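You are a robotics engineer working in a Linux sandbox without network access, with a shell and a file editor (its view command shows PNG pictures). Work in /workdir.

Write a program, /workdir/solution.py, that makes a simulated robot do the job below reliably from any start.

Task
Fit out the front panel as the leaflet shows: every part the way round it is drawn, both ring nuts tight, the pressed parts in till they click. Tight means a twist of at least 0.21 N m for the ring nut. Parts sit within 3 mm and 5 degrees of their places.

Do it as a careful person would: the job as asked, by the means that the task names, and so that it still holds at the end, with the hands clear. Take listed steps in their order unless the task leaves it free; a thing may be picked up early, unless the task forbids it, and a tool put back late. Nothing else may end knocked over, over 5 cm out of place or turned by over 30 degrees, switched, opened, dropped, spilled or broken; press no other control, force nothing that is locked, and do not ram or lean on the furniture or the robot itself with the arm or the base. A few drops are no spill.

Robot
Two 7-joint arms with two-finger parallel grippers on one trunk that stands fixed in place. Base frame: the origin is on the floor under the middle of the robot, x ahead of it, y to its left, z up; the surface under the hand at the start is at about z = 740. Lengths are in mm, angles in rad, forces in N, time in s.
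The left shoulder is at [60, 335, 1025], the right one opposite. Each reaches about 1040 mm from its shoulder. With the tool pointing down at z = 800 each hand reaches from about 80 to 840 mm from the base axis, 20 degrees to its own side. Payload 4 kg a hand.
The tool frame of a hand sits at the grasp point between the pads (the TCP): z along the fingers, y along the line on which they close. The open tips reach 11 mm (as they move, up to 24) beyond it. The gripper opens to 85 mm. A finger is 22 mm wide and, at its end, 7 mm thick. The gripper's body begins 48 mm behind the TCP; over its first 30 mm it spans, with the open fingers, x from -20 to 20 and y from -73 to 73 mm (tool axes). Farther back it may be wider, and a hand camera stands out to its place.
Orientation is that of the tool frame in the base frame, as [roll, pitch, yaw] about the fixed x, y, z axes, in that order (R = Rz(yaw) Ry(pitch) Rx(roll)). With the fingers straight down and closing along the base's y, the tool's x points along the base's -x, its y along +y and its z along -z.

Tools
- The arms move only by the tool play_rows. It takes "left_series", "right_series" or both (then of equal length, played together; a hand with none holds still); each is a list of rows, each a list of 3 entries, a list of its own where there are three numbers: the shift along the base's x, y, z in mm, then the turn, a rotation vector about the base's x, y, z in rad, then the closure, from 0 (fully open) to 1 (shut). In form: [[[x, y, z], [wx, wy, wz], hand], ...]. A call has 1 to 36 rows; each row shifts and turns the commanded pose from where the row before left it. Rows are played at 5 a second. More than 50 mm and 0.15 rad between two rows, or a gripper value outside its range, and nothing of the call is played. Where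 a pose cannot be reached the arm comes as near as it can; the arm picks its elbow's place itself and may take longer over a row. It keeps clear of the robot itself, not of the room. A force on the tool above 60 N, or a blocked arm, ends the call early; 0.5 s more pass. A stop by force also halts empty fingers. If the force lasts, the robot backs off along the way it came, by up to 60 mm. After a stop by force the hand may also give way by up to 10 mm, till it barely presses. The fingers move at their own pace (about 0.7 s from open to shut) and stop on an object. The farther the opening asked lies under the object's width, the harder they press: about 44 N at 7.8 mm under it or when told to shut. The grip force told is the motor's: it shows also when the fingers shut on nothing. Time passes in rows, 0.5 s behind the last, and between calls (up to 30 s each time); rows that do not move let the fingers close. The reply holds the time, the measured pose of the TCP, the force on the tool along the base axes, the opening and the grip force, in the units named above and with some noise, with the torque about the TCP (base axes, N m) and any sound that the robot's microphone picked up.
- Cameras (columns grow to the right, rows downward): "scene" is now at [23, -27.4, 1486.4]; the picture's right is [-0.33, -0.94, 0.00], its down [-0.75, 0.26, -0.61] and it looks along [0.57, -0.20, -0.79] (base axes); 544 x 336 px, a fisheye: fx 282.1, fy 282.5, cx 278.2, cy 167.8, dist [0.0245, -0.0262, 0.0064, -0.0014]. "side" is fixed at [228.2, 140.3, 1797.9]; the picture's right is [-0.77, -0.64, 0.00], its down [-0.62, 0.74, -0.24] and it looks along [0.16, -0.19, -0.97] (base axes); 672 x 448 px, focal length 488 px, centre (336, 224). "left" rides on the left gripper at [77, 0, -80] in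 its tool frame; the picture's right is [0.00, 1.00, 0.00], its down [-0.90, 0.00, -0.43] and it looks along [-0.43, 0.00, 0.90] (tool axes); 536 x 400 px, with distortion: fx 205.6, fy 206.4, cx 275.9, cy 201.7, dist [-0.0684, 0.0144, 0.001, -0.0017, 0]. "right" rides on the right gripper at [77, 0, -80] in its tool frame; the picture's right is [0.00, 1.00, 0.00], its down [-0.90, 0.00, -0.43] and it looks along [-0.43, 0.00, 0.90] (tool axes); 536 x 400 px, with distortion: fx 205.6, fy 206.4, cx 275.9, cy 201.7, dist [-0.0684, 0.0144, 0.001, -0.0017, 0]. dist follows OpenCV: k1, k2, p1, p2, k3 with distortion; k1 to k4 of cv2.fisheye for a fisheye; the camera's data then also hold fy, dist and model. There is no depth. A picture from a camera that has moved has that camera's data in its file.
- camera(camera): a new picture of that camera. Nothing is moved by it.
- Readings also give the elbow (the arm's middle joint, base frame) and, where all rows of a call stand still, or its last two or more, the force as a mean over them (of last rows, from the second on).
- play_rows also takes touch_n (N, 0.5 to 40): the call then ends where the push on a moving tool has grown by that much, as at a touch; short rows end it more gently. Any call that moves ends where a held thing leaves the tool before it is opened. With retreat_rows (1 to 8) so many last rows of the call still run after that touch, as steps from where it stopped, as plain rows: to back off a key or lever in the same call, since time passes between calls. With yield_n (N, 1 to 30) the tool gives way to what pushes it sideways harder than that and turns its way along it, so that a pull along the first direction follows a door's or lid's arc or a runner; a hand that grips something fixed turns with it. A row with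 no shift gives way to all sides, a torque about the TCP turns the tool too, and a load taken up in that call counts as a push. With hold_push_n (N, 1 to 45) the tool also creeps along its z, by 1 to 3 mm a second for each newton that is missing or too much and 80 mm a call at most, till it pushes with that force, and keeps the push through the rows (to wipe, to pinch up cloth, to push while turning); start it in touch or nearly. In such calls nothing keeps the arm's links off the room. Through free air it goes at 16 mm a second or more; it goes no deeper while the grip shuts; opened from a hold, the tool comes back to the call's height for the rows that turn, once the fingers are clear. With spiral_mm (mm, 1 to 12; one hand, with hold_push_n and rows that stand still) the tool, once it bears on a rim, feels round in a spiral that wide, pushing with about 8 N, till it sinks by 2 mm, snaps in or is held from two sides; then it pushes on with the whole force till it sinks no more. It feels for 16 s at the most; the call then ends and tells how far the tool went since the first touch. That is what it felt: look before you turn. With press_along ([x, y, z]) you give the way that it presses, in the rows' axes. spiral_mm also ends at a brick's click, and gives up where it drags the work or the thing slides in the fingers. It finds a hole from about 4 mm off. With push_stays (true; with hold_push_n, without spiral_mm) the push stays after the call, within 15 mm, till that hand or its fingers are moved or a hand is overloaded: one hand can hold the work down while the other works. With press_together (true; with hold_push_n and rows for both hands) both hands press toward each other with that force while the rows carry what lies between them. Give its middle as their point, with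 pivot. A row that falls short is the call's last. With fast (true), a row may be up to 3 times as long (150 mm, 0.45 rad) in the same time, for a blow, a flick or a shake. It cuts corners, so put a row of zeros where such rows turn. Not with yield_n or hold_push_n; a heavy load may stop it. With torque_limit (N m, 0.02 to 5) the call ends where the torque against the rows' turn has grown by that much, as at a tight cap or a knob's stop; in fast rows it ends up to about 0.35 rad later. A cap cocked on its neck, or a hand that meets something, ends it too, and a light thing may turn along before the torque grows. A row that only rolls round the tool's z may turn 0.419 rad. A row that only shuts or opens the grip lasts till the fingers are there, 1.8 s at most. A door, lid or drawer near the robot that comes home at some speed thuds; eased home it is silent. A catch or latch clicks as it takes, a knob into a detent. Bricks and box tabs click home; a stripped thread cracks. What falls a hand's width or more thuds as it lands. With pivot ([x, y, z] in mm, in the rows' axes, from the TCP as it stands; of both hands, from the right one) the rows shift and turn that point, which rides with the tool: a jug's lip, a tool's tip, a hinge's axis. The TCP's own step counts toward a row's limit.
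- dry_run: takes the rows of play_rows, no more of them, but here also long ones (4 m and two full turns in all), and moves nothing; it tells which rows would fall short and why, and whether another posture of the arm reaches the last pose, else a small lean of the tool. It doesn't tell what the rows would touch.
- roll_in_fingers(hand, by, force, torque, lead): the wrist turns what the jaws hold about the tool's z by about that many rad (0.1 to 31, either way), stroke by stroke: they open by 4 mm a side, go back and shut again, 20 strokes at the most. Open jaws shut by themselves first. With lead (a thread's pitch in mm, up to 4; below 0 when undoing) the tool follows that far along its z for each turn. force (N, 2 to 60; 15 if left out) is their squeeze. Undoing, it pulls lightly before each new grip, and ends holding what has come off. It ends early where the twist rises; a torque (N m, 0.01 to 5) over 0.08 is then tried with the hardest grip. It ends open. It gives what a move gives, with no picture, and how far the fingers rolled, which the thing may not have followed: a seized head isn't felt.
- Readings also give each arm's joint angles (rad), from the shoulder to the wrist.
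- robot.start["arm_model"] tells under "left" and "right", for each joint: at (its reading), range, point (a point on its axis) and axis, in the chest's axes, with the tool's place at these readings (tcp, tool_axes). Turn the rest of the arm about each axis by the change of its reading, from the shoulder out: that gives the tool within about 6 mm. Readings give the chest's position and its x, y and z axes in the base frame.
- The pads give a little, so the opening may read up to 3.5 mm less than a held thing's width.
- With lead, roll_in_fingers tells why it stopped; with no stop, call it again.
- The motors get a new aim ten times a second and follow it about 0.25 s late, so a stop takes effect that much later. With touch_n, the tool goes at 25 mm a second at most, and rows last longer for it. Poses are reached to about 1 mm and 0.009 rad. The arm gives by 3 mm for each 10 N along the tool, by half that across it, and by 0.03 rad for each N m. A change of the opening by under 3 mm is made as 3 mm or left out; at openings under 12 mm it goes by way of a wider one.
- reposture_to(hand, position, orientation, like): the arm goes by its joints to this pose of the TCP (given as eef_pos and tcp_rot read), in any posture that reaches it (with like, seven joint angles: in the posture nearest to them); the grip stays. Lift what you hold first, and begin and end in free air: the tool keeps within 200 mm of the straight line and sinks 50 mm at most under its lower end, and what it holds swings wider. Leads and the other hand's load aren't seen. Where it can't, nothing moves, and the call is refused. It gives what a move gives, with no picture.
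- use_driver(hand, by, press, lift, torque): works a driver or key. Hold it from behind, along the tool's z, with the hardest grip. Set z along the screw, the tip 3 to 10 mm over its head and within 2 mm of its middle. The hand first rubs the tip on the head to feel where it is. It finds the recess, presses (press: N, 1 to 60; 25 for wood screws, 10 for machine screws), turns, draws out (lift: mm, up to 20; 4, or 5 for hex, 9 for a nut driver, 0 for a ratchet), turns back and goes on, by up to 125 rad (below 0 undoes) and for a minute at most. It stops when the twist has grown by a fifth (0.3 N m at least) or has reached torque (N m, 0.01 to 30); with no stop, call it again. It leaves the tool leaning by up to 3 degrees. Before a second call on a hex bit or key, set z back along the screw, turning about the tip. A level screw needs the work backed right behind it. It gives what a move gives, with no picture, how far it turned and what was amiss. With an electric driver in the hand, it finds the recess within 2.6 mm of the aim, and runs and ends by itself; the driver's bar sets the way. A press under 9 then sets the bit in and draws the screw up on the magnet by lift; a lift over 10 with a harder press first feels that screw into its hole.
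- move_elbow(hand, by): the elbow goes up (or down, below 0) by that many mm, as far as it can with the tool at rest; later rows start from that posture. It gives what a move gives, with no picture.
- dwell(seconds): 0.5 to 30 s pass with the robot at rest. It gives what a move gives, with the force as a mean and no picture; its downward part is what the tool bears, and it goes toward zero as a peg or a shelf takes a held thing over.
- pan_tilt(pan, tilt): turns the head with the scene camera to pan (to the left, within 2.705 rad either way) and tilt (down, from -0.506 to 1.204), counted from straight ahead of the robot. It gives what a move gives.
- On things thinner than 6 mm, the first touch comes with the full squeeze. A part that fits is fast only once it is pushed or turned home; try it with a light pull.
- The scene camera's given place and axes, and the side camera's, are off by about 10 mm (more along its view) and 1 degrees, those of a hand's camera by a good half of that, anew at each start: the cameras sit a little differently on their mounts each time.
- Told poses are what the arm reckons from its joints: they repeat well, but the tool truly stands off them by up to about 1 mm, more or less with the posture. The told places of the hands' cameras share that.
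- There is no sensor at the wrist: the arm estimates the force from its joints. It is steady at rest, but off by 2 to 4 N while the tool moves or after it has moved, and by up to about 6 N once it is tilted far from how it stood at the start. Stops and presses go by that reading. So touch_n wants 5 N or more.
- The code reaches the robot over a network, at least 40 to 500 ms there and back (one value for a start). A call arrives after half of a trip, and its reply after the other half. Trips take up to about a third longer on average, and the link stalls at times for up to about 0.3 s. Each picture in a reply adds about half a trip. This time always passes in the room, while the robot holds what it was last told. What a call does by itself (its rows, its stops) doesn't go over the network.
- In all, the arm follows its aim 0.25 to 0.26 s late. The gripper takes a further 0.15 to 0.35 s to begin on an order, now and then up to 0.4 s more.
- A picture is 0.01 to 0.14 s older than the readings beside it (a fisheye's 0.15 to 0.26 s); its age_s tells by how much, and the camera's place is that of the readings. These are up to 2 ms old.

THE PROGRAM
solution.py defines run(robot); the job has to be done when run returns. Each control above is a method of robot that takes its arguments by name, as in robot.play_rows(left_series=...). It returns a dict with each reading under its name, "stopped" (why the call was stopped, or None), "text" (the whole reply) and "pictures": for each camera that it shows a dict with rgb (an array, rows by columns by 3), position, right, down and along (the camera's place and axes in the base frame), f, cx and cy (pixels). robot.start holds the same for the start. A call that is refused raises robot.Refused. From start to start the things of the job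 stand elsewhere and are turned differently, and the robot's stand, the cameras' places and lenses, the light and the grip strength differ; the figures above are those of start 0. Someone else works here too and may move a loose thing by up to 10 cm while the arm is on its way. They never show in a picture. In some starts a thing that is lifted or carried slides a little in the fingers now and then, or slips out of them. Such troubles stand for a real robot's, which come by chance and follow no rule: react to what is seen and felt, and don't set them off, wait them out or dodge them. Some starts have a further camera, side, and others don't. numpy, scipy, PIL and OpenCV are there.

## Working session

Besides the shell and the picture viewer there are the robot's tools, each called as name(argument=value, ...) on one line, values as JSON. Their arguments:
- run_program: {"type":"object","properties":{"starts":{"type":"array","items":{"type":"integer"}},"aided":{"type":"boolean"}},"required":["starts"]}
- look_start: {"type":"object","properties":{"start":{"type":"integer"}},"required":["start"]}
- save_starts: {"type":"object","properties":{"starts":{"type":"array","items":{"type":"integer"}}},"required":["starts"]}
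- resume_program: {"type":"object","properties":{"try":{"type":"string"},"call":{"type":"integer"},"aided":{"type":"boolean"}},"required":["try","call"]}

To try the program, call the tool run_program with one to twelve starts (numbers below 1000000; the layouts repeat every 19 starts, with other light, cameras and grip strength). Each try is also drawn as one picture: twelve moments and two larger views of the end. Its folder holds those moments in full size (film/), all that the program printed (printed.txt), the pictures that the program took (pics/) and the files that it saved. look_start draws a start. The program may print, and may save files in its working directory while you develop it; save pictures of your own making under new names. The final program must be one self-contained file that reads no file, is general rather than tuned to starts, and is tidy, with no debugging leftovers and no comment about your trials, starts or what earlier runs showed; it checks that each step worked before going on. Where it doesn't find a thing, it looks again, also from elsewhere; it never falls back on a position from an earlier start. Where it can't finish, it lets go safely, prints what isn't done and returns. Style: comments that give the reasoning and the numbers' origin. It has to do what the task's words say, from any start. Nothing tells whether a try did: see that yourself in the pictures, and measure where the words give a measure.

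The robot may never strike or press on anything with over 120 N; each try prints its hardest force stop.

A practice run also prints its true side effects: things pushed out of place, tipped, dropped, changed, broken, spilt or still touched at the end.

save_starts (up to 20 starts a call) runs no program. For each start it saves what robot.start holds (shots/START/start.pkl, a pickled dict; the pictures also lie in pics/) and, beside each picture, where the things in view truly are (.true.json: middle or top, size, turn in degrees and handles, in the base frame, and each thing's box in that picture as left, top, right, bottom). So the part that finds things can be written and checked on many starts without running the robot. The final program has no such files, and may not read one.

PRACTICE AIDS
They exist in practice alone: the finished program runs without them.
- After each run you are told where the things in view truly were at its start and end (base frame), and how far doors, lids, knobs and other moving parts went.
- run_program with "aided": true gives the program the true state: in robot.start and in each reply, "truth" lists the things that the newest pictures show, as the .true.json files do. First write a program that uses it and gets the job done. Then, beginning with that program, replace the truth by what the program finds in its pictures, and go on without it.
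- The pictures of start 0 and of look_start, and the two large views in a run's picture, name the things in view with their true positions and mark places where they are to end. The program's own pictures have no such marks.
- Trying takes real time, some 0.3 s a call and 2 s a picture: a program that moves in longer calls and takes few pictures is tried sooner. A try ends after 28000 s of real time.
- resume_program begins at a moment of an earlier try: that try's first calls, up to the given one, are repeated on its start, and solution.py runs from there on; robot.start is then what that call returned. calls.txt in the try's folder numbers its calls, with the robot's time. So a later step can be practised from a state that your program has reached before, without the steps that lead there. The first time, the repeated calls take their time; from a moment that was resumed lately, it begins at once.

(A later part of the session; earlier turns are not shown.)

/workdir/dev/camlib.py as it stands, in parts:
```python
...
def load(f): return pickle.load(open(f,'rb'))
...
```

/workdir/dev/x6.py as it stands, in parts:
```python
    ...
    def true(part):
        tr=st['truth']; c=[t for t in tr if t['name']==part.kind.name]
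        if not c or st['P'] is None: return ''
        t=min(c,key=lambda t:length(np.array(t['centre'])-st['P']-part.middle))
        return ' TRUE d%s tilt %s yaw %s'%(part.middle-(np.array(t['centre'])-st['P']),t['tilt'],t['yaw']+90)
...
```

```bash
cd /workdir; cat src/e1_relief.py src/e2_finding.py
```

```text
# --------------------------------------------------------------------------
# Room for the hand: a map of how high things stand, in cells of 1 mm.
# --------------------------------------------------------------------------
MAP_LOW, MAP_SIZE = np.array([-450, -800]), np.array([1100, 1600])


class Relief:
    def __init__(self, things, under=None):
        self.grown = {}
        if under:
            self.heights = under.heights.copy()
        else:
            x, y = np.ogrid[:MAP_SIZE[0], :MAP_SIZE[1]]
            x, y = x + MAP_LOW[0], y + MAP_LOW[1]
            leaflet = np.clip((x - LEAFLET_FOOT) * np.tan(LEAFLET_LEAN), 0, 270)
            self.heights = np.where((x > LEAFLET_FOOT) & (abs(y) <= LEAFLET_HALF), leaflet, TABLE)
            # Beyond the table's far and side edges stand walls and other furniture.
            self.heights = np.where((x > 440) | (y < WALL + 10), 1500, self.heights)
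            self.heights = np.where(y > 600, 300, self.heights).astype(np.float32)
        for shape, frame in things:
            for solid in shape.solids:
                points = apply(frame, solid.points)
                outline = cv2.convexHull(np.rint(points[:, 1::-1] - MAP_LOW[::-1]).astype(np.int32))
                column, row, width, height = cv2.boundingRect(outline)
                top = np.full((height, width), TABLE, np.float32)
                cv2.fillConvexPoly(top, outline - (column, row), points[:, 2].max())
                cells = self.heights[row:row + height, column:column + width]
                np.maximum(cells, top, out=cells)

    def under(self, points, within=0):
        """The greatest height within so many mm of each point."""
        if within not in self.grown:
            size = (2 * within + 1,) * 2
            form = cv2.MORPH_ELLIPSE if within < 4 else cv2.MORPH_RECT
            self.grown[within] = cv2.dilate(self.heights, cv2.getStructuringElement(form, size))
        cells = (np.asarray(points)[..., :2] - (MAP_LOW - 0.5)).astype(int)
        return self.grown[within].take(cells[..., 0] * MAP_SIZE[1] + cells[..., 1], mode="clip")

    def room(self, frame, points, within, shifts=0 * Z):
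        """How far points of a frame could sink before they met something; one
        value for each of the shifts."""
        points = apply(frame, points) + shifts[..., None, :]
        return (points[..., 2] - self.under(points, within)).min(-1)


BARE = Relief(FIXED[1:])


def face_points(blocks, spacing):
    """Points on those faces of the hand's blocks that can face down."""
    points = []
    for block in blocks:
        low, high = block.points.min(0), block.points.max(0)
        lines = [np.linspace(a, b, int(np.ceil((b - a) / spacing)) + 1) for a, b in zip(low, high)]
        grid = np.stack(np.meshgrid(*lines), -1).reshape(-1, 3)
        points.append(grid[(grid[:, 0] == low[0]) | (grid[:, 0] == high[0]) | (grid[:, 2] == high[2])])
    return np.vstack(points)


@functools.lru_cache(maxsize=None)
def hand_points(*openings):
    """Points of the fingers at these openings, and coarser ones of the rest of the hand."""
    solids = [gripper_shape(opening).solids for opening in openings]
    return (np.vstack([face_points(blocks[:4], 3.7) for blocks in solids]),
            face_points(solids[-1][4:], 11))


# --------------------------------------------------------------------------
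# Finding the parts.
# --------------------------------------------------------------------------
# How far a fit may take a part from its first guess: three shifts, three turns.
RESTING = np.array([6, 6, 0.3, 0.004, 0.004, 0.5])
RAISED = np.array([6, 6, 6, 0.004, 0.004, 0.5])
LEANING = np.array([6, 6, 6, 0.4, 0.4, 0.5])
HELD = np.array([1.5, 0.4, 0.7, 0.015, 0.02, 0.04])  # in the tool's axes
# For the quick search each paint has two shades: of sides and of tops.
SHADES = tones(np.stack([0.8 * SIDES + 0.2 * TOPS, 0.1 * SIDES + 0.9 * TOPS], 1).reshape(-1, 3))


class Part:
    def __init__(self, kind, frame):
        self.kind, self.frame, self.belief = kind, frame, 0

    @property
    def middle(self):
        return apply(self.frame, self.kind.shape.middle)

    @property
    def tilt(self):
        return angle_between(self.frame[:3, 2], Z)

    def settled(self):
        """The nearest pose in which it rests flat on the floor under it."""
        kind, up = self.kind, self.frame[2, :3]
        about = turn(Z * heading(up) * kind.round)
        rest = max((about @ rest for rest in kind.rests), key=lambda rest: rest @ up)
        axes = self.frame[:3, :3] @ turn(unit(np.cross(rest, up) + 1e-12) * angle_between(rest, up))
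        return kind.lying(axes, np.r_[self.middle[:2], floor_at(self.middle)])


class Study:
    """Views of the space round one part, for comparing poses of it with them."""

    def __init__(self, part, views, things, fine):
        self.shape, self.patches = part.kind.shape, []
        for view in views:
            along = unit(part.middle - view.eye)
            across = unit(np.cross(view.frame[:3, 1], along))
            pixel = length(part.middle - view.eye) / view.focal[0]
            step = max(pixel / 2.5, self.shape.radius / 50) * (1 if fine else 2.2)
            axes = np.array([across, np.cross(along, across)])
            points = grid(part.middle, self.shape.radius + 5, step, axes)
            # Staggered by the golden ratio, so that no straight edge jumps a whole row at once.
            stagger = (np.arange(len(points))[:, None] * 0.618 % 1 - 0.5) * step
            points += stagger * axes[0] + (stagger * axes[1])[:, None]
            patch = Patch(view, points, things)
            # The drawing gets the lens's blur of some 0.7 pixels on top of the smoothing.
            smooth = 1.2 if fine else 1.6
            patch.step, patch.along, patch.blur = step, along, np.hypot(smooth, 0.7 * pixel / step)
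            patch.smooth = blurred(patch.seen, smooth)
            self.patches.append(patch)

    def adapt(self, patch, frame):
        """Weighs the pixels near the part, and lets each paint take its colour from them."""
        drawing = patch.behind.including(self.shape, frame)
        own = (drawing.depth < patch.behind.depth).reshape(drawing.size).astype(np.float32)
        usable = blurred((patch.inside & drawing.known()).astype(np.float32), patch.blur)
        patch.weight = np.minimum(8 * blurred(own, 2 / patch.step), 1) * np.clip(10 * usable - 9, 0, 1)
        used = np.unique(drawing.paint)
        shares = np.array([blurred(((drawing.paint == paint) * side).reshape(drawing.size), patch.blur)
                           for side in (drawing.up, 1 - drawing.up) for paint in used])
        shares = shares.reshape(len(shares), -1)
        usual = np.vstack([TOPS[used], SIDES[used]])
        weighted = shares * patch.weight.ravel()
        change = np.linalg.solve(weighted @ shares.T + np.eye(len(usual)) * 2 / patch.step ** 2,
                                 weighted @ (patch.smooth.reshape(-1, 3) - shares.T @ usual))
        patch.paints = np.array([TOPS, SIDES])
        patch.paints[:, used] = (usual + change).reshape(2, -1, 3)

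    def errors(self, patch, frame):
        """Picture less drawing, without the slow changes that soft shadows make."""
        drawn = blurred(patch.behind.including(self.shape, frame).colours(*patch.paints), patch.blur)
        error = (patch.smooth - drawn) * patch.weight[..., None]
        return (error - blurred(error, 3 * patch.blur) * patch.weight[..., None]).ravel()

    def fit(self, frame, spread, axes=np.eye(3), rounds=8):
        """Gauss-Newton steps. `spread` is along and about `axes`."""
        first, middle, total = frame, apply(frame, self.shape.middle), np.zeros(6)
        both = np.kron(np.eye(2), axes)
        prior = both @ np.diag(1.0 / spread ** 2) @ both.T
        for _ in range(rounds):
            stiffness, pull = prior.copy(), -prior @ total
            for patch in self.patches:
                self.adapt(patch, frame)
                errors = self.errors(patch, frame)
                nudges = np.repeat([0.6, 1.2 / self.shape.radius], 3) * patch.step
                slopes = np.array([self.errors(patch, nudged(frame, step, middle + total[:3]))
                                   - self.errors(patch, nudged(frame, -step, middle + total[:3]))
                                   for step in np.diag(nudges)]) / (2 * nudges[:, None])
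                weighted = slopes * patch.step ** 2 / (300 + errors ** 2)
                # However clear a view, its camera is only good to 0.3 mm, and
                # the part's size in it tells little of its distance.
                doubt = np.diag([0.3 ** 2] * 3 + [0.015 ** 2] * 3)
                doubt[:3, :3] += 6 ** 2 * np.outer(patch.along, patch.along)
                soften = np.linalg.inv(np.eye(6) + weighted @ slopes.T @ doubt)
                stiffness += soften @ weighted @ slopes.T
                pull -= soften @ weighted @ errors
            step = np.linalg.solve(stiffness, pull) * 1.2
            total += step
            frame = nudged(first, total, middle)
            if length(step[:3]) + length(step[3:]) * self.shape.radius < 0.15 * self.patches[0].step:
                break
        return frame

    def misfit(self, frame):
        total = 0
        for patch in self.patches:
            self.adapt(patch, frame)
            total += np.log1p(self.errors(patch, frame) ** 2 / 300).sum() * patch.step ** 2
        return total

    def outline(self, frame):
        """The share of the edges near this pose that the part accounts for. A
        shadow may be as dark as a black part, but it has no edge."""
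        misfit = self.misfit(frame)
        bare = sum(np.log1p(self.errors(patch, raised(frame, -1000)) ** 2 / 300).sum() * patch.step ** 2
                   for patch in self.patches)
        return (bare - misfit) / max(bare, 20)

    def evidence(self, frame):
        """The area that this pose explains better than the bench without the part
        does, in square mm per view, and that as a share of the area it covers."""
        gained = covered = 0
        for patch in self.patches:
            drawing = patch.behind.including(self.shape, frame)
            own = (drawing.depth < patch.behind.depth).reshape(drawing.size) & patch.inside
            own &= patch.behind.known() & drawing.known()
            before, after = (mismatch(tones(patch.smooth), tones(blurred(each.colours(), patch.blur)),
                                      each.painted("shade")) for each in (patch.behind, drawing))
            gain = before - after
            gained += gain[own].sum() * patch.step ** 2
            covered += own.sum() * patch.step ** 2
        return gained / len(self.patches), gained / max(covered, 20)

    def belief(self, frame):
        """About 0.4 to 0.9 for a part that is there, under 0.15 for one that isn't."""
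        return self.evidence(frame)[1] * max(0.3 + self.outline(frame), 0)


def best_views(views, spot, things, count=3):
    """The views that show the space over a spot most freely and from nearest."""
    points = grid(spot + Z * 6, 14, 7).reshape(-1, 3)
    scores = []
    for view in views:
        drawing, reach = view.draw(points, things), np.linalg.norm(points - view.eye, axis=1)
        free = view.within(view.pixels(points)) & drawing.known() & (drawing.depth > reach - 25)
        scores.append(free.mean() ** 2 * (view.eye[2] - spot[2]) / reach.mean() ** 2)
    return [views[index] for index in np.argsort(scores)[::-1][:count]
            if scores[index] > 0.3 * max(scores)]


def search(views, spot, things):
    """Slides every kind, in each way that it can lie, over the floor round a
    spot. Gives (area explained, part, spread) for the best of each way."""
    found, scenes = [], {}
    for kind in KINDS:
        step = 1.2 if kind.shape.radius < 35 else 3.0
        if step not in scenes:
            scenes[step] = []
            for view in views:
                patch = Patch(view, grid(spot + Z * 8, 50 * step, step), things)
                behind, seen = patch.behind, tones(patch.seen)
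                strange, free = patch.strangeness(), patch.inside & behind.known()
                # Where something known stands, a part may be before it or behind it.
                least = np.where(np.isin(behind.paint, GROUND), -1, -0.2).reshape(behind.size)
                gains = [strange - mismatch(seen, shade, index // 2 == PAINT["shade"])
                         for index, shade in enumerate(SHADES)]
                gains = np.float32(np.maximum(gains, least) * free)
                scenes[step].append((behind, gains))
        size, reach = int(1.4 * kind.shape.radius / step), 13
        # Boxes may also stand aslant, caught on an edge.
        aslant = [] if kind.round else [unit(Z + 0.45 * side) for side in (X, -X, Y, -Y)]
        for way, up in enumerate(kind.rests + aslant):
            best = 0, None
            for yaw in np.arange(1 if kind.round and abs(up[2]) == 1 else 18) * 20 * DEG:
                frame, score = kind.resting(up, yaw, spot), 0
                for behind, gains in scenes[step]:
                    middle = behind.size[0] // 2
                    inner, outer = (slice(middle - n, middle + n + 1) for n in (size, size + reach))
                    rays = behind.rays.reshape(*behind.size, 3)[inner, inner]
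                    drawing = Drawing(behind.eye, rays, [(kind.shape, frame)])
                    shades = (2 * drawing.paint + (drawing.up > 0.6)).reshape(drawing.size)
                    for shade in np.unique(shades[shades > 1]):
                        score += cv2.matchTemplate(gains[shade][outer, outer],
                                                   np.float32(shades == shade), cv2.TM_CCORR)
                area = np.max(score) * step ** 2 / len(views)
                if area > best[0]:
                    shift = (np.array(np.unravel_index(score.argmax(), score.shape)) - reach) * step
                    best = area, Part(kind, pose((*shift, 0)) @ frame)
            found.append((*best, RESTING if way < len(kind.rests) else LEANING))
    return found


def examine(views, spot, things, missing):
    """The part that best explains what is seen at a spot, if any does. One of
    a kind that isn't `missing` needs stronger evidence."""
    views = best_views(views, spot, things)
    floors = np.unique(floor_at(grid(spot, 8, 8))) if views else []
    guesses = []
    for floor in floors:
        for area, part, spread in search(views, np.r_[spot[:2], floor], things):
            if area > 30:
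                # A free pose always fits a little better, so it has to win by a tenth.
                favour = (1 if part.kind in missing else 0.75) * (1 if spread is RESTING else 0.9)
                guesses.append((area * favour, favour, part, spread))
    guesses.sort(key=lambda guess: -guess[0])
    best, found = 0, None
    info = []
    for score, favour, part, spread in guesses[:6]:
        if score > 0.7 * guesses[0][0]:
            study = Study(part, views, things, fine=False)
            part.frame = study.fit(part.frame, spread, rounds=6)
            (area, share), outline = study.evidence(part.frame), study.outline(part.frame)
            part.belief = favour * share * (0.3 + outline)
            score = favour * area * (0.3 + outline)
            info.append((round(score), part.kind.name[:8], round(part.tilt / DEG), round(area), round(float(share), 2), round(float(outline), 2)))
            if area > 40 and part.belief > (0.18 if part.kind in missing else 0.3) and score > best:
                best, found = score, part
    if found: found.info = sorted(info)[::-1]
    return found


def find_parts(views, centre, half, things, missing):
    """Examines each place in a region that doesn't look like the things known."""
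    points = grid(centre * (1, 1, 0), half, 2.0)
    points[..., 2] = floor_at(points) + 5
    patches = [Patch(view, points, things) for view in views]
    # Steep views from near count most.
    trusts = [patch.inside * (np.maximum(view.eye[2] - points[..., 2], 0) ** 2
                              / ((points - view.eye) ** 2).sum(-1) ** 1.5) ** 2
              for view, patch in zip(views, patches)]

    def strange_cells():
        total = weight = 0
        for patch, trust in zip(patches, trusts):
            paint = patch.behind.paint.reshape(trust.shape).astype(np.uint8)
            plain = (paint > 0) & (cv2.morphologyEx(paint, cv2.MORPH_GRADIENT, None) == 0)
            weight = weight + trust * plain
            total = total + trust * plain * patch.strangeness()
        return blurred(total / (weight + 2e-7), 1.5)

    parts, strange = [], strange_cells()
    unexamined = np.ones(strange.shape, bool)
    for _ in range(45):
        strange = strange * unexamined
        if strange.max() < 0.45:
            break
        # Deep inside a blob lies the middle of its largest part.
        blobs = (strange > 0.4).astype(np.uint8)
        depth = blurred(cv2.distanceTransform(blobs, cv2.DIST_L2, 3), 1.5) * blobs
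        spot = points[np.unravel_index(depth.argmax(), depth.shape)] - Z * 5
        part = examine(views, spot, things + [(part.kind.shape, part.frame) for part in parts],
                       missing - Counter(part.kind for part in parts))
        unexamined &= np.linalg.norm((points - spot)[..., :2], axis=2) > (9 if part else 14)
        DEBUG.append((spot, strange.copy(), part))
        if part:
            parts.append(part)
            local, shape = apply(inverse(part.frame), points), part.kind.shape
            unexamined &= ~((local > shape.low - 4) & (local < shape.high + 4)).all(-1)
            for patch in patches:
                patch.behind.add(shape, part.frame)
            strange = strange_cells()
    return parts


def best_turn(study, kind, frame):
    """Of the poses with this outline, the one whose markings fit best."""
    frames = [frame]
    if kind.keyed and kind.round:
        # The ticks of a scale are 4 degrees wide.
        frames.append(frame @ pose(Z * kind.shape.high[2], turn(X * np.pi)))
        upright = max(frames, key=lambda each: each[2, 2])
        frames += [upright @ spun(Z * angle * DEG) for angle in np.arange(4.5, 360, 4.5)]
    elif kind.keyed:
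        frames.append(frame @ spun(Z * np.pi))
    return min(frames, key=study.misfit)


def refine(part, views, things):
    """Settles a part's pose by the fine detail of near views. A pose with more
    freedom always fits a little better, so it is only taken if it fits clearly so."""
    study = Study(part, views, things, fine=True)
    free = study.fit(part.frame, LEANING, rounds=4)
    free = study.fit(best_turn(study, part.kind, free), LEANING)
    flat = Part(part.kind, free).settled()
    height = (apply(free, study.shape.middle) - apply(flat, study.shape.middle))[2]
    choices = [(1.1, study.fit(raised(flat, height), RAISED))]
    if abs(height) < 4:
        choices.append((1.0, study.fit(flat, RESTING)))
    if angle_between(free[2, :3], flat[2, :3]) > 7 * DEG:
        choices.append((1.25, free))
    part.frame = min(choices, key=lambda choice: choice[0] * study.misfit(choice[1]))[1]
    part.belief = study.belief(part.frame)
DEBUG = []
```

```bash
cd /workdir; cat dev/camlib.py | head -40; cat > dev/calls.py <<'EOF'
import sys,pickle,numpy as np
np.set_printoptions(suppress=True,precision=1,linewidth=220)
def entries(path):
    f=open(path+'/log.pkl','rb')
    while True:
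        try: yield pickle.load(f)
        except EOFError: return
if __name__=='__main__':
    path,a,b=sys.argv[1],int(sys.argv[2]),int(sys.argv[3]); n=0
    for name,k,rep in entries(path):
        if name in('note','start'): continue
        if name!='refused': n+=1
        if a<=n<=b:
            if name=='refused': print('refused',k,rep['text']); continue
            if name=='camera': print(n,'camera',k,rep.get('heard') or ''); continue
            side=k.get('hand') or ('left' if 'left_series' in k else 'right')
            s=''
            if name=='play_rows':
                r=k[side+'_series']; s='%dx%s c%.2f %s'%(len(r),np.array(r[0][0]),r[0][2],{x:v for x,v in k.items() if 'series' not in x and x!='press_along'})
            print(n,name[:6],side[0],s,'->',np.array(rep[side+'_eef_pos']),'F',np.array(rep[side+'_ft_force']),'w',rep[side+'_grip_width'],rep.get('heard') or '',(rep['stopped'] or '')[:70], rep['text'][-int(sys.argv[4]):] if len(sys.argv)>4 else '')
EOF
python dev/calls.py runs/013_start0 308 322; echo; python dev/calls.py runs/013_start0 394 403; echo;  python dev/calls.py runs/013_start0 466 524; echo; python dev/calls.py runs/013_start0 655 676
```

```text
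import numpy as np, cv2, pickle, glob
from scipy.spatial.transform import Rotation as Rot
def axes(p):
    M=np.array([p['right'],p['down'],p['along']],float).T
    u,_,v=np.linalg.svd(M); return u@v
class Cam:
    def __init__(s,p,corr=np.zeros(6)):
        s.p=p; s.rgb=p['rgb']; s.R0=axes(p); s.t0=np.array(p['position'],float); s.set(corr)
        s.f=np.array([p['f'],p.get('fy',p['f'])]); s.c=np.array([p['cx'],p['cy']]); s.d=np.array(p.get('dist',np.zeros(5))); s.model=p.get('model','radial')
    def set(s,corr):
        s.R=s.R0@Rot.from_rotvec(corr[3:6]).as_matrix(); s.t=s.t0+s.R0@corr[:3]
    def proj(s,X):
        q=(np.asarray(X,float)-s.t)@s.R
        x=q[...,0]/q[...,2]; y=q[...,1]/q[...,2]; r2=x*x+y*y
        if s.model=='fisheye':
            r=np.sqrt(r2)+1e-12; th=np.arctan(r); k=s.d; g=th*(1+k[0]*th**2+k[1]*th**4+k[2]*th**6+k[3]*th**8)/r
            u,v=x*g,y*g
        else:
            k1,k2,p1,p2,k3=s.d; g=1+r2*(k1+r2*(k2+r2*k3))
            u=x*g+2*p1*x*y+p2*(r2+2*x*x); v=y*g+p1*(r2+2*y*y)+2*p2*x*y
        return np.stack([u,v],-1)*s.f+s.c
    def ray(s,uv):
        K=np.array([[s.f[0],0,s.c[0]],[0,s.f[1],s.c[1]],[0,0,1]]); uv=np.asarray(uv,float).reshape(-1,1,2)
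        n=cv2.fisheye.undistortPoints(uv,K,s.d) if s.model=='fisheye' else cv2.undistortPointsIter(uv,K,s.d,None,None,(3,50,1e-9))
        n=n.reshape(-1,2); return np.c_[n,np.ones(len(n))]@s.R.T
    def hit(s,uv,z):
        d=s.ray(uv); return s.t+d*((z-s.t[2])/d[:,2])[:,None]
    def ortho(s,c,hx,hy,z,ppm):
        xs=c[0]+hx-(np.arange(int(2*hx*ppm))+.5)/ppm; ys=c[1]+hy-(np.arange(int(2*hy*ppm))+.5)/ppm
        X=np.stack(np.broadcast_arrays(xs[:,None],ys[None,:],z),-1)
        uv=s.proj(X).astype('f4'); return cv2.remap(s.rgb,uv[...,0],uv[...,1],cv2.INTER_CUBIC)
def load(f): return pickle.load(open(f,'rb'))
def save(f,rgb): cv2.imwrite(f,np.ascontiguousarray(rgb[:,:,::-1]))
def readlog(run):
    f=open(run+'/log.pkl','rb'); out=[]
    while True:
        try: out.append(pickle.load(f))
        except EOFError: return out
_readlog=readlog
def readlog(run):
308 camera {'camera': 'right'} 
309 play_r r 4x[ 8.8 14.9 -0. ] c0.00 {} -> [499.8 -21.9 841.8] F [-0.7  0.3 -1.4] w 85.3   
310 camera {'camera': 'right'} 
311 play_r r 4x[-17.5  -0.1   0.1] c0.00 {} -> [429.5 -22.9 843.2] F [-1.2  1.8 -1.8] w 85.3   
312 camera {'camera': 'right'} 
313 play_r r 2x[-2.   1.5 19.6] c0.00 {} -> [425.4 -19.4 881.9] F [ 0.1 -0.1 -1.3] w 85.3   
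314 camera {'camera': 'right'} 
315 play_r r 1x[0. 0. 0.] c1.00 {} -> [425.5 -19.2 882.3] F [ 0.  -0.4 -1.4] w 0.0   
316 play_r r 8x[-0.  -0.1 -3.8] c1.00 {'touch_n': 7} -> [424.9 -20.4 851.3] F [ 1.   0.5 -1.1] w 0.0   
317 play_r r 3x[ 0.2  0.2 -1.8] c1.00 {'touch_n': 7} -> [426.1 -20.  846.3] F [ 0.6  1.2 -0.2] w 0.0   
318 play_r r 9x[-0.1  0.  -1.3] c1.00 {'touch_n': 7} -> [425.6 -19.5 839. ] F [-0.1  0.3  1.1] w 0.0  stopped in row 9 (right hand): the force on the tool changed by as muc 
319 play_r r 5x[0. 0. 0.] c1.00 {'hold_push_n': 10} -> [425.9 -19.4 838.7] F [-1.6 -1.2  9.6] w 0.0   
320 play_r r 5x[0. 0. 0.] c1.00 {'hold_push_n': 15} -> [425.9 -19.4 838.5] F [-1.8 -2.6 15.2] w 0.0   
321 play_r r 5x[0. 0. 0.] c1.00 {'hold_push_n': 20} -> [426.  -19.6 837.3] F [-4.2 -3.4 19.7] w 0.0 snap  
322 play_r r 7x[0.  0.  7.1] c1.00 {} -> [425.4 -19.8 877.6] F [-1.1  0.8 -1.3] w 0.0   

394 play_r l 3x[ 1.7  1.  13.3] c0.00 {} -> [426.8 -99.4 883.7] F [ 1.3  1.2 -1.9] w 84.7   
395 camera {'camera': 'left'} 
396 play_r l 1x[0. 0. 0.] c1.00 {} -> [426.7 -99.4 883.2] F [ 1.6  1.3 -2.1] w 0.0   
397 play_r l 8x[-0.1 -0.  -3.8] c1.00 {'touch_n': 7} -> [426.3 -99.6 853.1] F [ 0.4  0.5 -1.5] w 0.0   
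398 play_r l 4x[-0.1  0.  -1.6] c1.00 {'touch_n': 7} -> [425.5 -99.1 846.7] F [ 1.5  1.6 -0.5] w 0.0   
399 play_r l 8x[ 0.  -0.1 -1.5] c1.00 {'touch_n': 7} -> [ 425.7 -100.8  839.1] F [0.1 3.1 5.3] w 0.0   
400 play_r l 5x[ 0. -0.  8.] c1.00 {} -> [ 425.5 -100.4  875.1] F [ 2.2  0.2 -1.4] w 0.0   
401 play_r l 5x[-14.7  -0.3  -6.4] c1.00 {} -> [ 351.5 -101.8  843. ] F [ 1.   2.  -1.7] w 0.0   
402 play_r l 1x[0. 0. 0.] c0.00 {} -> [ 352.2 -102.1  842.8] F [ 0.9  0.2 -0.7] w 84.7   
403 camera {'camera': 'left'} 

466 play_r l 3x[-0.2  0.1 -1.1] c1.00 {'touch_n': 7} -> [487.4 -59.  818. ] F [ 0.9  0.9 -1. ] w 56.1   
467 play_r l 2x[ 0.2 -0.2 -1.2] c1.00 {'touch_n': 7} -> [488.1 -59.7 815.3] F [-0.3  2.6 -0.8] w 56.1   
468 play_r l 7x[-0.  -0.  -1.5] c1.00 {'touch_n': 7} -> [488.5 -60.2 809.9] F [-0.8  2.3  4.4] w 56.1   
469 play_r l 3x[0. 0. 0.] c1.00 {'hold_push_n': 10, 'spiral_mm': 4} -> [487.3 -58.7 810. ] F [ 1.9  0.5 -0.9] w 56.1  stopped in row 3 (left hand): it sank and bears again, or is held from 
470 play_r l 1x[0. 0. 0.] c0.28 {} -> [487.2 -58.7 809.9] F [ 1.5  0.7 -1.9] w 61.5   
471 play_r l 7x[0. 0. 5.] c0.28 {} -> [487.  -58.7 845.5] F [ 0.7  1.7 -1.2] w 61.5   
472 play_r l 4x[ -8.5 -16.5  -0.5] c0.28 {} -> [ 452.5 -124.6  843.3] F [ 0.5  1.4 -0.4] w 61.5   
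473 play_r l 1x[0. 0. 0.] c0.00 {} -> [ 452.7 -124.5  843.5] F [ 0.9  1.7 -0.9] w 85.3   
474 camera {'camera': 'left'} 
475 play_r l 4x[17.4  0.1 -0.1] c0.00 {} -> [ 522.6 -124.1  842.8] F [ 1.3  1.  -1.9] w 85.3   
476 camera {'camera': 'left'} 
477 play_r l 4x[-8.7 15.   0.2] c0.00 {} -> [487.4 -65.5 843.8] F [ 1.5  0.7 -0.5] w 85.3   
478 camera {'camera': 'left'} 
479 play_r l 2x[0.2 3.2 9.6] c0.00 {} -> [488.4 -59.1 863.1] F [ 1.3  1.1 -1.1] w 85.3   
480 camera {'camera': 'left'} 
481 play_r l 1x[0. 0. 0.] c0.51 {} -> [488.  -58.4 864. ] F [ 1.4  0.8 -1.5] w 41.5   
482 play_r l 8x[-0.  -0.1 -3.5] c0.51 {'touch_n': 7} -> [487.9 -58.4 834. ] F [ 1.4  0.1 -0.9] w 41.5   
483 play_r l 3x[-0.1 -0.3 -1.4] c0.51 {'touch_n': 7} -> [488.  -59.4 830.9] F [1.4 0.9 0. ] w 41.5   
484 play_r l 11x[-0.   0.  -1.5] c0.51 {'touch_n': 7} -> [488.3 -60.2 820.7] F [0.8 0.5 0.5] w 41.5  stopped in row 11 (left hand): the force on the tool changed by as muc 
485 play_r l 5x[0. 0. 0.] c0.51 {'hold_push_n': 10} -> [488.3 -60.2 820.4] F [ 0.1  2.5 10. ] w 42.2   
486 play_r l 5x[0. 0. 0.] c0.51 {'hold_push_n': 15} -> [488.7 -60.2 820.3] F [-1.   3.8 15. ] w 42.5   
487 play_r l 5x[0. 0. 0.] c0.51 {'hold_push_n': 20} -> [488.9 -60.2 820.3] F [-2.3  4.2 21. ] w 42.8   
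488 play_r l 5x[0. 0. 0.] c0.51 {'hold_push_n': 25} -> [489.  -60.3 820.6] F [-2.5  6.3 26. ] w 40.8   
489 play_r l 5x[0. 0. 0.] c0.51 {'hold_push_n': 30} -> [489.  -60.3 820.5] F [-3.3  7.1 29.2] w 40.8   
490 play_r l 5x[0. 0. 0.] c0.51 {'hold_push_n': 35} -> [489.  -60.  819.5] F [-5.4 10.1 35.1] w 41.5 snap  
491 play_r l 7x[ 0.  -0.   7.1] c0.51 {} -> [488.6 -59.5 819.5] F [-0.2  1.9  0.1] w 42.2  stopped in row 2 (left hand): the held thing left the tool; the comman 
492 play_r l 5x[ 0. -0.  8.] c0.51 {} -> [488.9 -59.3 859.8] F [ 0.   2.  -1.2] w 42.2   
493 repost l  -> [ 452.4 -123.8  855.2] F [ 1.6  1.  -2. ] w 42.2   
494 play_r l 1x[ -0.1   0.2 -11.7] c0.51 {} -> [ 452.5 -123.2  843.5] F [ 2.1  2.  -1. ] w 42.2   
495 play_r l 1x[0. 0. 0.] c0.00 {} -> [ 452.4 -123.   843.6] F [ 1.5  1.8 -0.7] w 85.3   
496 camera {'camera': 'left'} 
497 play_r l 4x[17.5 -0.2 -0.1] c0.00 {} -> [ 522.1 -124.   842.9] F [-0.7 -0.2 -1.3] w 85.3   
498 camera {'camera': 'left'} 
499 play_r l 4x[-8.7 15.   0.1] c0.00 {} -> [487.  -64.5 843.9] F [-0.3 -0.2 -1.5] w 85.3   
500 camera {'camera': 'left'} 
501 play_r l 1x[ 0.9  5.2 19.1] c0.00 {} -> [487.8 -59.1 862.9] F [ 0.9  1.5 -1.4] w 85.3   
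502 camera {'camera': 'left'} 
503 play_r l 1x[0. 0. 0.] c0.51 {} -> [488.5 -58.9 862.4] F [ 0.9  0.8 -0.9] w 42.5   
504 play_r l 7x[-0.1 -0.1 -4. ] c0.51 {'touch_n': 7} -> [487.6 -59.7 834.3] F [ 1.6  2.7 -0.4] w 42.5   
505 play_r l 3x[ 0.1  0.1 -1.9] c0.51 {'touch_n': 7} -> [487.8 -59.1 828.9] F [1.  1.5 0.4] w 42.5   
506 play_r l 10x[-0.  -0.  -1.4] c0.51 {'touch_n': 7} -> [488.3 -59.7 819.4] F [0.  4.5 6. ] w 42.8   
507 play_r l 5x[ 0. -0.  8.] c0.51 {} -> [487.8 -59.2 855.5] F [ 1.1  2.2 -1.4] w 42.5   
508 repost l  -> [ 452.8 -124.3  854.7] F [ 0.6  1.7 -0.5] w 42.5   
509 play_r l 1x[ -0.1   0.5 -11.3] c0.51 {} -> [ 452.5 -123.4  843.5] F [ 0.2  2.5 -0.4] w 42.5   
510 play_r l 1x[0. 0. 0.] c0.00 {} -> [ 452.5 -123.4  843.9] F [ 0.2  2.5 -0.3] w 85.3   
511 camera {'camera': 'left'} 
512 play_r l 4x[17.6 -0.1 -0.1] c0.00 {} -> [ 522.7 -123.2  842.9] F [ 0.6  2.1 -1.1] w 85.3   
513 camera {'camera': 'left'} 
514 play_r l 4x[-8.7 14.8  0.1] c0.00 {} -> [488.3 -64.4 844.2] F [ 1.   0.2 -1.6] w 85.3   
515 camera {'camera': 'left'} 
516 play_r l 1x[-0.4  5.1 18.5] c0.00 {} -> [487.9 -59.  862.6] F [ 1.4  0.5 -0.7] w 85.3   
517 camera {'camera': 'left'} 
518 play_r l 1x[0. 0. 0.] c0.51 {} -> [488.1 -59.1 862.6] F [ 0.9  1.1 -0.9] w 41.5   
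519 play_r l 8x[-0.  -0.  -3.5] c0.51 {'touch_n': 7} -> [488.  -59.4 834.6] F [0.6 1.8 0.2] w 41.5   
520 play_r l 4x[-0.   0.  -1.5] c0.51 {'touch_n': 7} -> [487.6 -59.5 828.2] F [ 0.8  1.1 -1. ] w 41.5   
521 play_r l 9x[ 0.   0.  -1.5] c0.51 {'touch_n': 7} -> [487.9 -59.4 819.6] F [-0.5  1.5  0.5] w 41.5  stopped in row 9 (left hand): the force on the tool changed by as much 
522 play_r l 5x[0. 0. 0.] c0.51 {'hold_push_n': 10} -> [488.2 -59.5 819.3] F [-2.8  3.9 10.6] w 42.5   
523 play_r l 7x[ 0.  -0.   7.1] c0.51 {} -> [487.8 -59.5 862.4] F [ 0.9  1.3 -1.8] w 41.5   
524 repost l  -> [479.5 149.6 815.7] F [ 0.6  0.3 -0.5] w 41.5   

655 camera {'camera': 'left'} 
656 play_r l 1x[0. 0. 0.] c0.87 {} -> [537.7 -59.1 861.1] F [ 0.2  1.6 -1.3] w 11.2   
657 play_r l 8x[ 0.  -0.  -3.5] c0.87 {'touch_n': 7} -> [537.2 -59.4 833.1] F [ 1.   2.3 -0.4] w 11.2   
658 play_r l 4x[ 0.2 -0.  -1.5] c0.87 {'touch_n': 7} -> [538.1 -59.6 827.3] F [ 1.8  2.4 -0.6] w 11.2   
659 play_r l 9x[-0.   0.  -1.5] c0.87 {'touch_n': 7} -> [538.8 -59.5 817.6] F [-0.2  2.   1.9] w 11.2  stopped in row 9 (left hand): the force on the tool changed by as much 
660 play_r l 5x[0. 0. 0.] c0.87 {'hold_push_n': 10} -> [538.8 -59.6 817.2] F [-2.6  4.2  9.9] w 11.2   
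661 play_r l 5x[0. 0. 0.] c0.87 {'hold_push_n': 15} -> [538.8 -59.8 816.8] F [-4.4  5.9 15.8] w 11.6   
662 play_r l 5x[0. 0. 0.] c0.87 {'hold_push_n': 20} -> [538.8 -59.7 816.6] F [-5.6  5.7 19.5] w 11.6   
663 play_r l 5x[0. 0. 0.] c0.87 {'hold_push_n': 25} -> [538.5 -59.8 815.9] F [-7.5  8.3 25.2] w 9.9 snap  
664 play_r l 7x[ 0.  -0.   7.1] c0.87 {} -> [538.4 -59.2 848.9] F [ 0.3  1.8 -4.3] w 9.9   
665 play_r l 1x[ 0.  -0.   6.6] c0.87 {} -> [537.7 -59.3 856.1] F [-0.1  2.  -4.5] w 9.9   
666 repost l  -> [506.1 -43.8 858.8] F [ 0.3  1.5 -0.8] w 8.5  stopped (left hand): the held thing left the tool; the commanded pose  
667 play_r l 5x[ 0. -0.  8.] c0.87 {} -> [506.3 -43.6 899.6] F [-0.3  1.5 -1.9] w 11.6   
668 repost l  -> [406.5  17.9 864.3] F [ 0.1  0.6 -0.8] w 11.2   
669 repost l  -> [283.2 105.6 836. ] F [ 1.   1.5 -1.1] w 11.2   
670 play_r l 2x[ -0.2   0.1 -10.2] c0.87 {} -> [282.  105.2 815.2] F [1.6 1.6 0.4] w 11.2   
671 play_r l 1x[0. 0. 0.] c0.00 {} -> [282.1 105.6 815.3] F [ 1.4  1.2 -0.8] w 85.3   
672 camera {'camera': 'left'} 
673 play_r l 4x[15.3 -8.8 -0. ] c0.00 {} -> [343.7  71.1 814.9] F [ 0.8  2.5 -0.8] w 85.3   
674 camera {'camera': 'left'} 
675 play_r l 4x[-0.2 17.2  0.1] c0.00 {} -> [342.8 139.7 815.8] F [-0.1  2.  -0.2] w 85.3   
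676 camera {'camera': 'left'} 
```

```bash
cd /workdir; ls; ls runs; ls runs/013_start0 | head; ls shots/0/pics; python - <<'EOF'
import json,glob
d=json.load(open(glob.glob('shots/0/pics/*side.true.json')[0]))
print(type(d), list(d)[:5] if isinstance(d,dict) else len(d))
for t in (d if isinstance(d,list) else d['things']): print({k:v for k,v in t.items() if k!='box'})
EOF
python dev/calls.py runs/013_start0 226 250 0 | cut -c1-200 | grep -v camera | head -30
```

```text
__pycache__
dev
mkx.sh
pics
runs
shots
solution.py
src
start0
up.py
v
002_start8
003_start0
004_start0
005_start0
006_start0
007_start0
008_start0
009_start0
010_start0
011_start2
012_start0
012_start1
012_start12
012_start13
012_start15
012_start17
012_start18
012_start3
012_start5
012_start6
012_start8
012_start9
013_start0
013_start3
013_start8
calls.txt
film
film.png
log.pkl
pics
printed.txt
solution.py
000_left.json
000_left.png
000_left.true.json
000_right.json
000_right.png
000_right.true.json
000_scene.json
000_scene.png
000_scene.true.json
000_side.json
000_side.png
000_side.true.json
<class 'dict'> ['time_s', 'things']
{'name': 'black insulating ring', 'centre': [420.0, -222.0, 759.0], 'size': [30.0, 30.0, 9.0], 'yaw': 2.0, 'tilt': 0, 'foot_top_z': [755.0, 764.0]}
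{'name': 'red insulating ring', 'centre': [416.0, -282.0, 759.0], 'size': [30.0, 30.0, 9.0], 'yaw': 170.0, 'tilt': 0, 'foot_top_z': [755.0, 764.0]}
{'name': 'vent louvre', 'centre': [574.0, 99.0, 765.0], 'size': [116.0, 56.0, 20.0], 'yaw': -73.0, 'tilt': 0, 'foot_top_z': [755.0, 775.0]}
{'name': 'current meter', 'centre': [345.0, 145.0, 768.0], 'size': [48.0, 29.0, 27.0], 'yaw': 104.0, 'tilt': 0, 'foot_top_z': [755.0, 782.0]}
{'name': 'rocker switch', 'centre': [514.0, 215.0, 762.0], 'size': [15.0, 21.0, 27.0], 'yaw': -132.0, 'tilt': 85, 'foot_top_z': [754.0, 771.0]}
{'name': 'green lamp', 'centre': [435.0, 311.0, 746.0], 'size': [13.0, 13.0, 28.0], 'yaw': -137.0, 'tilt': 90, 'foot_top_z': [740.0, 753.0]}
{'name': 'yellow lamp', 'centre': [547.0, -160.0, 761.0], 'size': [13.0, 13.0, 28.0], 'yaw': -4.0, 'tilt': 90, 'foot_top_z': [755.0, 768.0]}
{'name': 'dust cap', 'centre': [351.0, 38.0, 763.0], 'size': [16.0, 16.0, 21.0], 'yaw': -108.0, 'tilt': 90, 'foot_top_z': [755.0, 771.0]}
{'name': 'dust cap', 'centre': [385.0, 274.0, 748.0], 'size': [16.0, 16.0, 21.0], 'yaw': 86.0, 'tilt': 90, 'foot_top_z': [740.0, 756.0]}
{'name': 'white scale ring', 'centre': [583.0, -205.0, 759.0], 'size': [32.0, 32.0, 8.0], 'yaw': -90.0, 'tilt': 0, 'foot_top_z': [755.0, 763.0]}
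{'name': 'blue scale ring', 'centre': [568.0, -294.0, 759.0], 'size': [32.0, 32.0, 8.0], 'yaw': 149.0, 'tilt': 0, 'foot_top_z': [755.0, 763.0]}
{'name': 'pointer knob', 'centre': [553.0, -411.0, 748.0], 'size': [20.0, 20.0, 17.0], 'yaw': -43.0, 'tilt': 180, 'foot_top_z': [740.0, 757.0]}
{'name': 'pointer knob', 'centre': [457.0, 47.0, 763.0], 'size': [20.0, 20.0, 17.0], 'yaw': -61.0, 'tilt': 0, 'foot_top_z': [755.0, 772.0]}
{'name': 'ring nut', 'centre': [423.0, -345.0, 760.0], 'size': [28.0, 28.0, 10.0], 'yaw': -90.0, 'tilt': 0, 'foot_top_z': [755.0, 765.0]}
{'name': 'ring nut', 'centre': [503.0, -345.0, 760.0], 'size': [28.0, 28.0, 10.0], 'yaw': -90.0, 'tilt': 0, 'foot_top_z': [755.0, 765.0]}
{'name': 'panel plate', 'centre': [498.0, -60.0, 783.0], 'size': [140.0, 220.0, 40.0], 'yaw': -90.0, 'tilt': 0, 'foot_top_z': [763.0, 803.0]}
226 play_r r 1x[0. 0. 0.] c0.55 {} -> [426.2 -99.8 862.9] F [-0.5  0.3 -0.5] w 38.1   t: 622.4
left_eef_pos: [390.1, 369.8, 1154.7]
left_tcp_rot: [3.14, 0.002, 3.138]
left_ft_force: [0.1, 0.4, -1.1]
left_mean force: [0.16, 0.43, -1.02]
left_wrist_torque: [0.03, -0.04, 0.13]
left_grip_width: 85.3
left_grasp_force: 0.1
left_joint angles: [1.21, 0.286, 1.765, 1.497, -0.283, 1.693, -2.611]
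left_elbow: [116.0, 218.0, 1427.2]
right_eef_pos: [426.2, -99.8, 862.9]
right_tcp_rot: [3.14, 0.002, -1.571]
right_ft_force: [-0.5, 0.3, -0.5]
right_mean force: [-0.52, 0.43, -0.45]
right_wrist_torque: [-0.02, 0.08, -0.17]
right_grip_width: 38.1
right_grasp_force: 0.1
right_joint angles: [0.59, 0.513, 0.049, 1.827, -0.038, 0.803, -2.093]
right_elbow: [234.8, -219.1, 1390.8]
right joints allow a turn about the tool's z of: [1.92, -6.283]
chest position: [-0.1, 0.0, 1024.8]
chest axes: [[1.0, 0.0, 0.0], [0.0, 1.0, 0.0], [0.0, 0.0, 1.0]]
head pan, tilt: [0.002, 0.998]
227 play_r r 7x[-0.1 -0.  -3.8] c0.55 {'touch_n': 7} -> [425.3 -99.6 835.9] F [-0.2  0.9 -0.6] w 38.1   t: 624.6
left_eef_pos: [390.1, 369.8, 1154.7]
left_tcp_rot: [3.14, 0.002, 3.138]
left_ft_force: [0.1, 0.4, -1.0]
left_wrist_torque: [0.01, -0.03, 0.11]
left_grip_width: 85.3
left_grasp_force: 0.0
```

```bash
cd /workdir; cut -c1-190 runs/013_start8/printed.txt | tail -42; echo; cut -c1-190 runs/013_start3/printed.txt | tail -40
```

```text
dust cap: there is no clear way for the hand; looking again
[1316  288 c530]   let go at [ -63.3 -165.6  -30.1] F [-1.3  0.2  3.2]
[1340  294 c542] see dust cap at [-130.8 -134.7    7.9] tilt 90 yaw -154.6 b 0.70 TRUE d[ 0.2  0.3 -0.1] tilt 90 yaw -65.0
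[1340  295 c542]   fit r  o26 55/115>35/111 drop 4.0 cost 20.53 
[1370  295 c553]   picked: refit [-0.1 -0.2 -0. ] w 15.6/16.0
dust cap: there is no clear way for the hand; looking again
[1370  295 c558]   let go at [ -62.4 -165.2  -30.3] F [-0.5 -2.   7.6]
[1394  301 c570] see dust cap at [-130.2 -134.4    7.9] tilt 90 yaw -154.7 b 0.68 TRUE d[-0.2 -0.4 -0.1] tilt 90 yaw -65.0
[1394  302 c570]   fit r  o26 55/115>35/112 drop 4.0 cost 22.52 
[1424  302 c581]   picked: refit [ 0.1 -0.3 -0. ] w 15.6/16.0
dust cap: there is no clear way for the hand; looking again
[1424  302 c586]   let go at [ -63.5 -164.9  -29.8] F [-1.  -0.9  2.9]
[1448  308 c598] see dust cap at [-131.5 -133.2    7.9] tilt 90 yaw -155.0 b 0.69 TRUE d[-0.5 -0.2 -0.1] tilt 90 yaw -65.0
[1448  309 c598]   fit r  o26 55/114>35/131 drop 4.0 cost 24.53 
[1479  309 c609]   picked: refit [ 0.  -0.3 -0. ] w 15.6/16.0
REFUSED reposture_to it found no way there; nothing moved
dust cap: a move was refused: it found no way there; nothing moved; looking again
[1479  309 c615]   let go at [ -62.9 -163.2  -29.8] F [-0.8 -0.3  8. ]
[1508  325 c627] see dust cap at [-130.8 -132.8    7.9] tilt 90 yaw 23.6 b 0.69 TRUE d[ 0.2  0.2 -0.1] tilt 90 yaw -65.0
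[1508  326 c627]   fit r  o26 55/114>35/124 drop 4.0 cost 26.52 
[1548  326 c638]   picked: refit [-0.4 -0.3 -0. ] w 15.6/16.0
REFUSED reposture_to it found no way there; nothing moved
dust cap: a move was refused: it found no way there; nothing moved; looking again
[1548  326 c644]   let go at [ -63.7 -163.3  -29.5] F [-0.9 -0.1  8. ]
Stopped: dust cap: a move was refused: it found no way there; nothing moved
Traceback (most recent call last):
  File "solution.py", line 1892, in run
    _run(robot); print(now())
    ~~~~^^^^^^^
  File "solution.py", line 1819, in run
    job.park(job.busy)
    ~~~~~~~~^^^^^^^^^^
  File "solution.py", line 1435, in park
    self.travel(arm, inverse(arm.bench) @ pose(place, pointing_down(np.pi)))
    ~~~~~~~~~~~^^^^^^^^^^^^^^^^^^^^^^^^^^^^^^^^^^^^^^^^^^^^^^^^^^^^^^^^^^^^^
  File "solution.py", line 1421, in travel
    raise Trouble("there is no clear way for the hand")
<run_path>.Trouble: there is no clear way for the hand

[1112  259 c428]   picked: refit [ 0.1 -0.3 -0. ] w 15.6/16.0
REFUSED reposture_to it found no way there; nothing moved
dust cap: a move was refused: it found no way there; nothing moved; looking again
[1112  259 c436]   let go at [ -0.  -81.6 -30.3] F [-0.5 -0.7 -0.4]
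[1145  272 c448] see dust cap at [ -77.5 -130.6    7.8] tilt 90 yaw -32.4 b 0.73 TRUE d[-0.5 -0.6 -0.2] tilt 90 yaw 60.0
[1145  272 c448]   fit l  o26 55/60>35/47 drop 4.0 cost 6.60 
[1179  273 c459]   picked: refit [ 0.4 -0.   0. ] w 15.6/16.0
REFUSED reposture_to it found no way there; nothing moved
dust cap: a move was refused: it found no way there; nothing moved; looking again
[1179  273 c467]   let go at [  0.2 -82.1 -29.6] F [-1.5 -0.1  0.2]
[1213  298 c479] see dust cap at [ -77.1 -130.9    7.9] tilt 90 yaw 152.4 b 0.81 TRUE d[-0.1  0.1 -0.1] tilt 90 yaw 62.0
[1213  299 c479]   fit l  o26 55/62>35/55 drop 4.0 cost 8.61 
dust cap: there is no clear way for the hand; looking again
[1213  316 c486] see dust cap at [ -77.1 -131.     8. ] tilt 90 yaw -30.5 b 0.74 TRUE d[-0.1  0.  -0. ] tilt 90 yaw 62.0
[1213  317 c486]   fit l  o26 55/62>35/61 drop 4.0 cost 10.60 
dust cap: there is no clear way for the hand; looking again
[1213  340 c493] see dust cap at [ -77.1 -131.     7.9] tilt 90 yaw -28.0 b 0.81 TRUE d[-0.1  0.  -0.1] tilt 90 yaw 62.0
[1213  340 c493]   fit l  o26 55/62>35/67 drop 4.0 cost 12.61 
dust cap: there is no clear way for the hand; looking again
[1213  357 c500] see dust cap at [ -77.1 -130.9    7.9] tilt 90 yaw -28.2 b 0.77 TRUE d[-0.1  0.1 -0.1] tilt 90 yaw 62.0
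[1213  358 c500]   fit l  o26 55/62>35/55 drop 4.0 cost 14.61 
dust cap: there is no clear way for the hand; looking again
[1213  383 c507] see dust cap at [ -77.3 -131.2    7.2] tilt 90 yaw -28.2 b 0.80 TRUE d[-0.3 -0.2 -0.8] tilt 90 yaw 62.0
[1213  383 c507]   fit l  o26 55/62>35/60 drop 4.0 cost 16.75 
dust cap: there is no clear way for the hand; looking again
[1213  400 c514] see dust cap at [ -77.2 -130.9    7.9] tilt 90 yaw 152.5 b 0.79 TRUE d[-0.2  0.1 -0.1] tilt 90 yaw 62.0
[1213  401 c514]   fit l  o26 55/62>35/56 drop 4.0 cost 18.60 
dust cap: there is no clear way for the hand; looking again
[1213  428 c521] see dust cap at [ -77.2 -130.9    7.9] tilt 90 yaw 154.7 b 0.80 TRUE d[-0.2  0.1 -0.1] tilt 90 yaw 62.0
[1213  429 c521]   fit l  o26 55/62>35/58 drop 4.0 cost 20.60 
dust cap: there is no clear way for the hand; looking again
[1213  453 c528] see dust cap at [ -77.  -130.8    7.9] tilt 90 yaw 152.3 b 0.79 TRUE d[-0.   0.2 -0.1] tilt 90 yaw 62.0
[1213  453 c528]   fit l  o26 55/62>35/59 drop 4.0 cost 22.61 
dust cap: there is no clear way for the hand; looking again
[1213  480 c535] see dust cap at [ -77.1 -130.9    7.9] tilt 90 yaw 152.6 b 0.79 TRUE d[-0.1  0.1 -0.1] tilt 90 yaw 62.0
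[1213  480 c535]   fit l  o26 55/62>35/67 drop 4.0 cost 24.61 
dust cap: there is no clear way for the hand; looking again
Stopped: dust cap: there is no clear way for the hand
Not done: dust cap, vent louvre, rocker switch, current meter, green lamp, yellow lamp, white scale ring, blue scale ring, pointer knob, pointer knob
[1213  480 c539]
```

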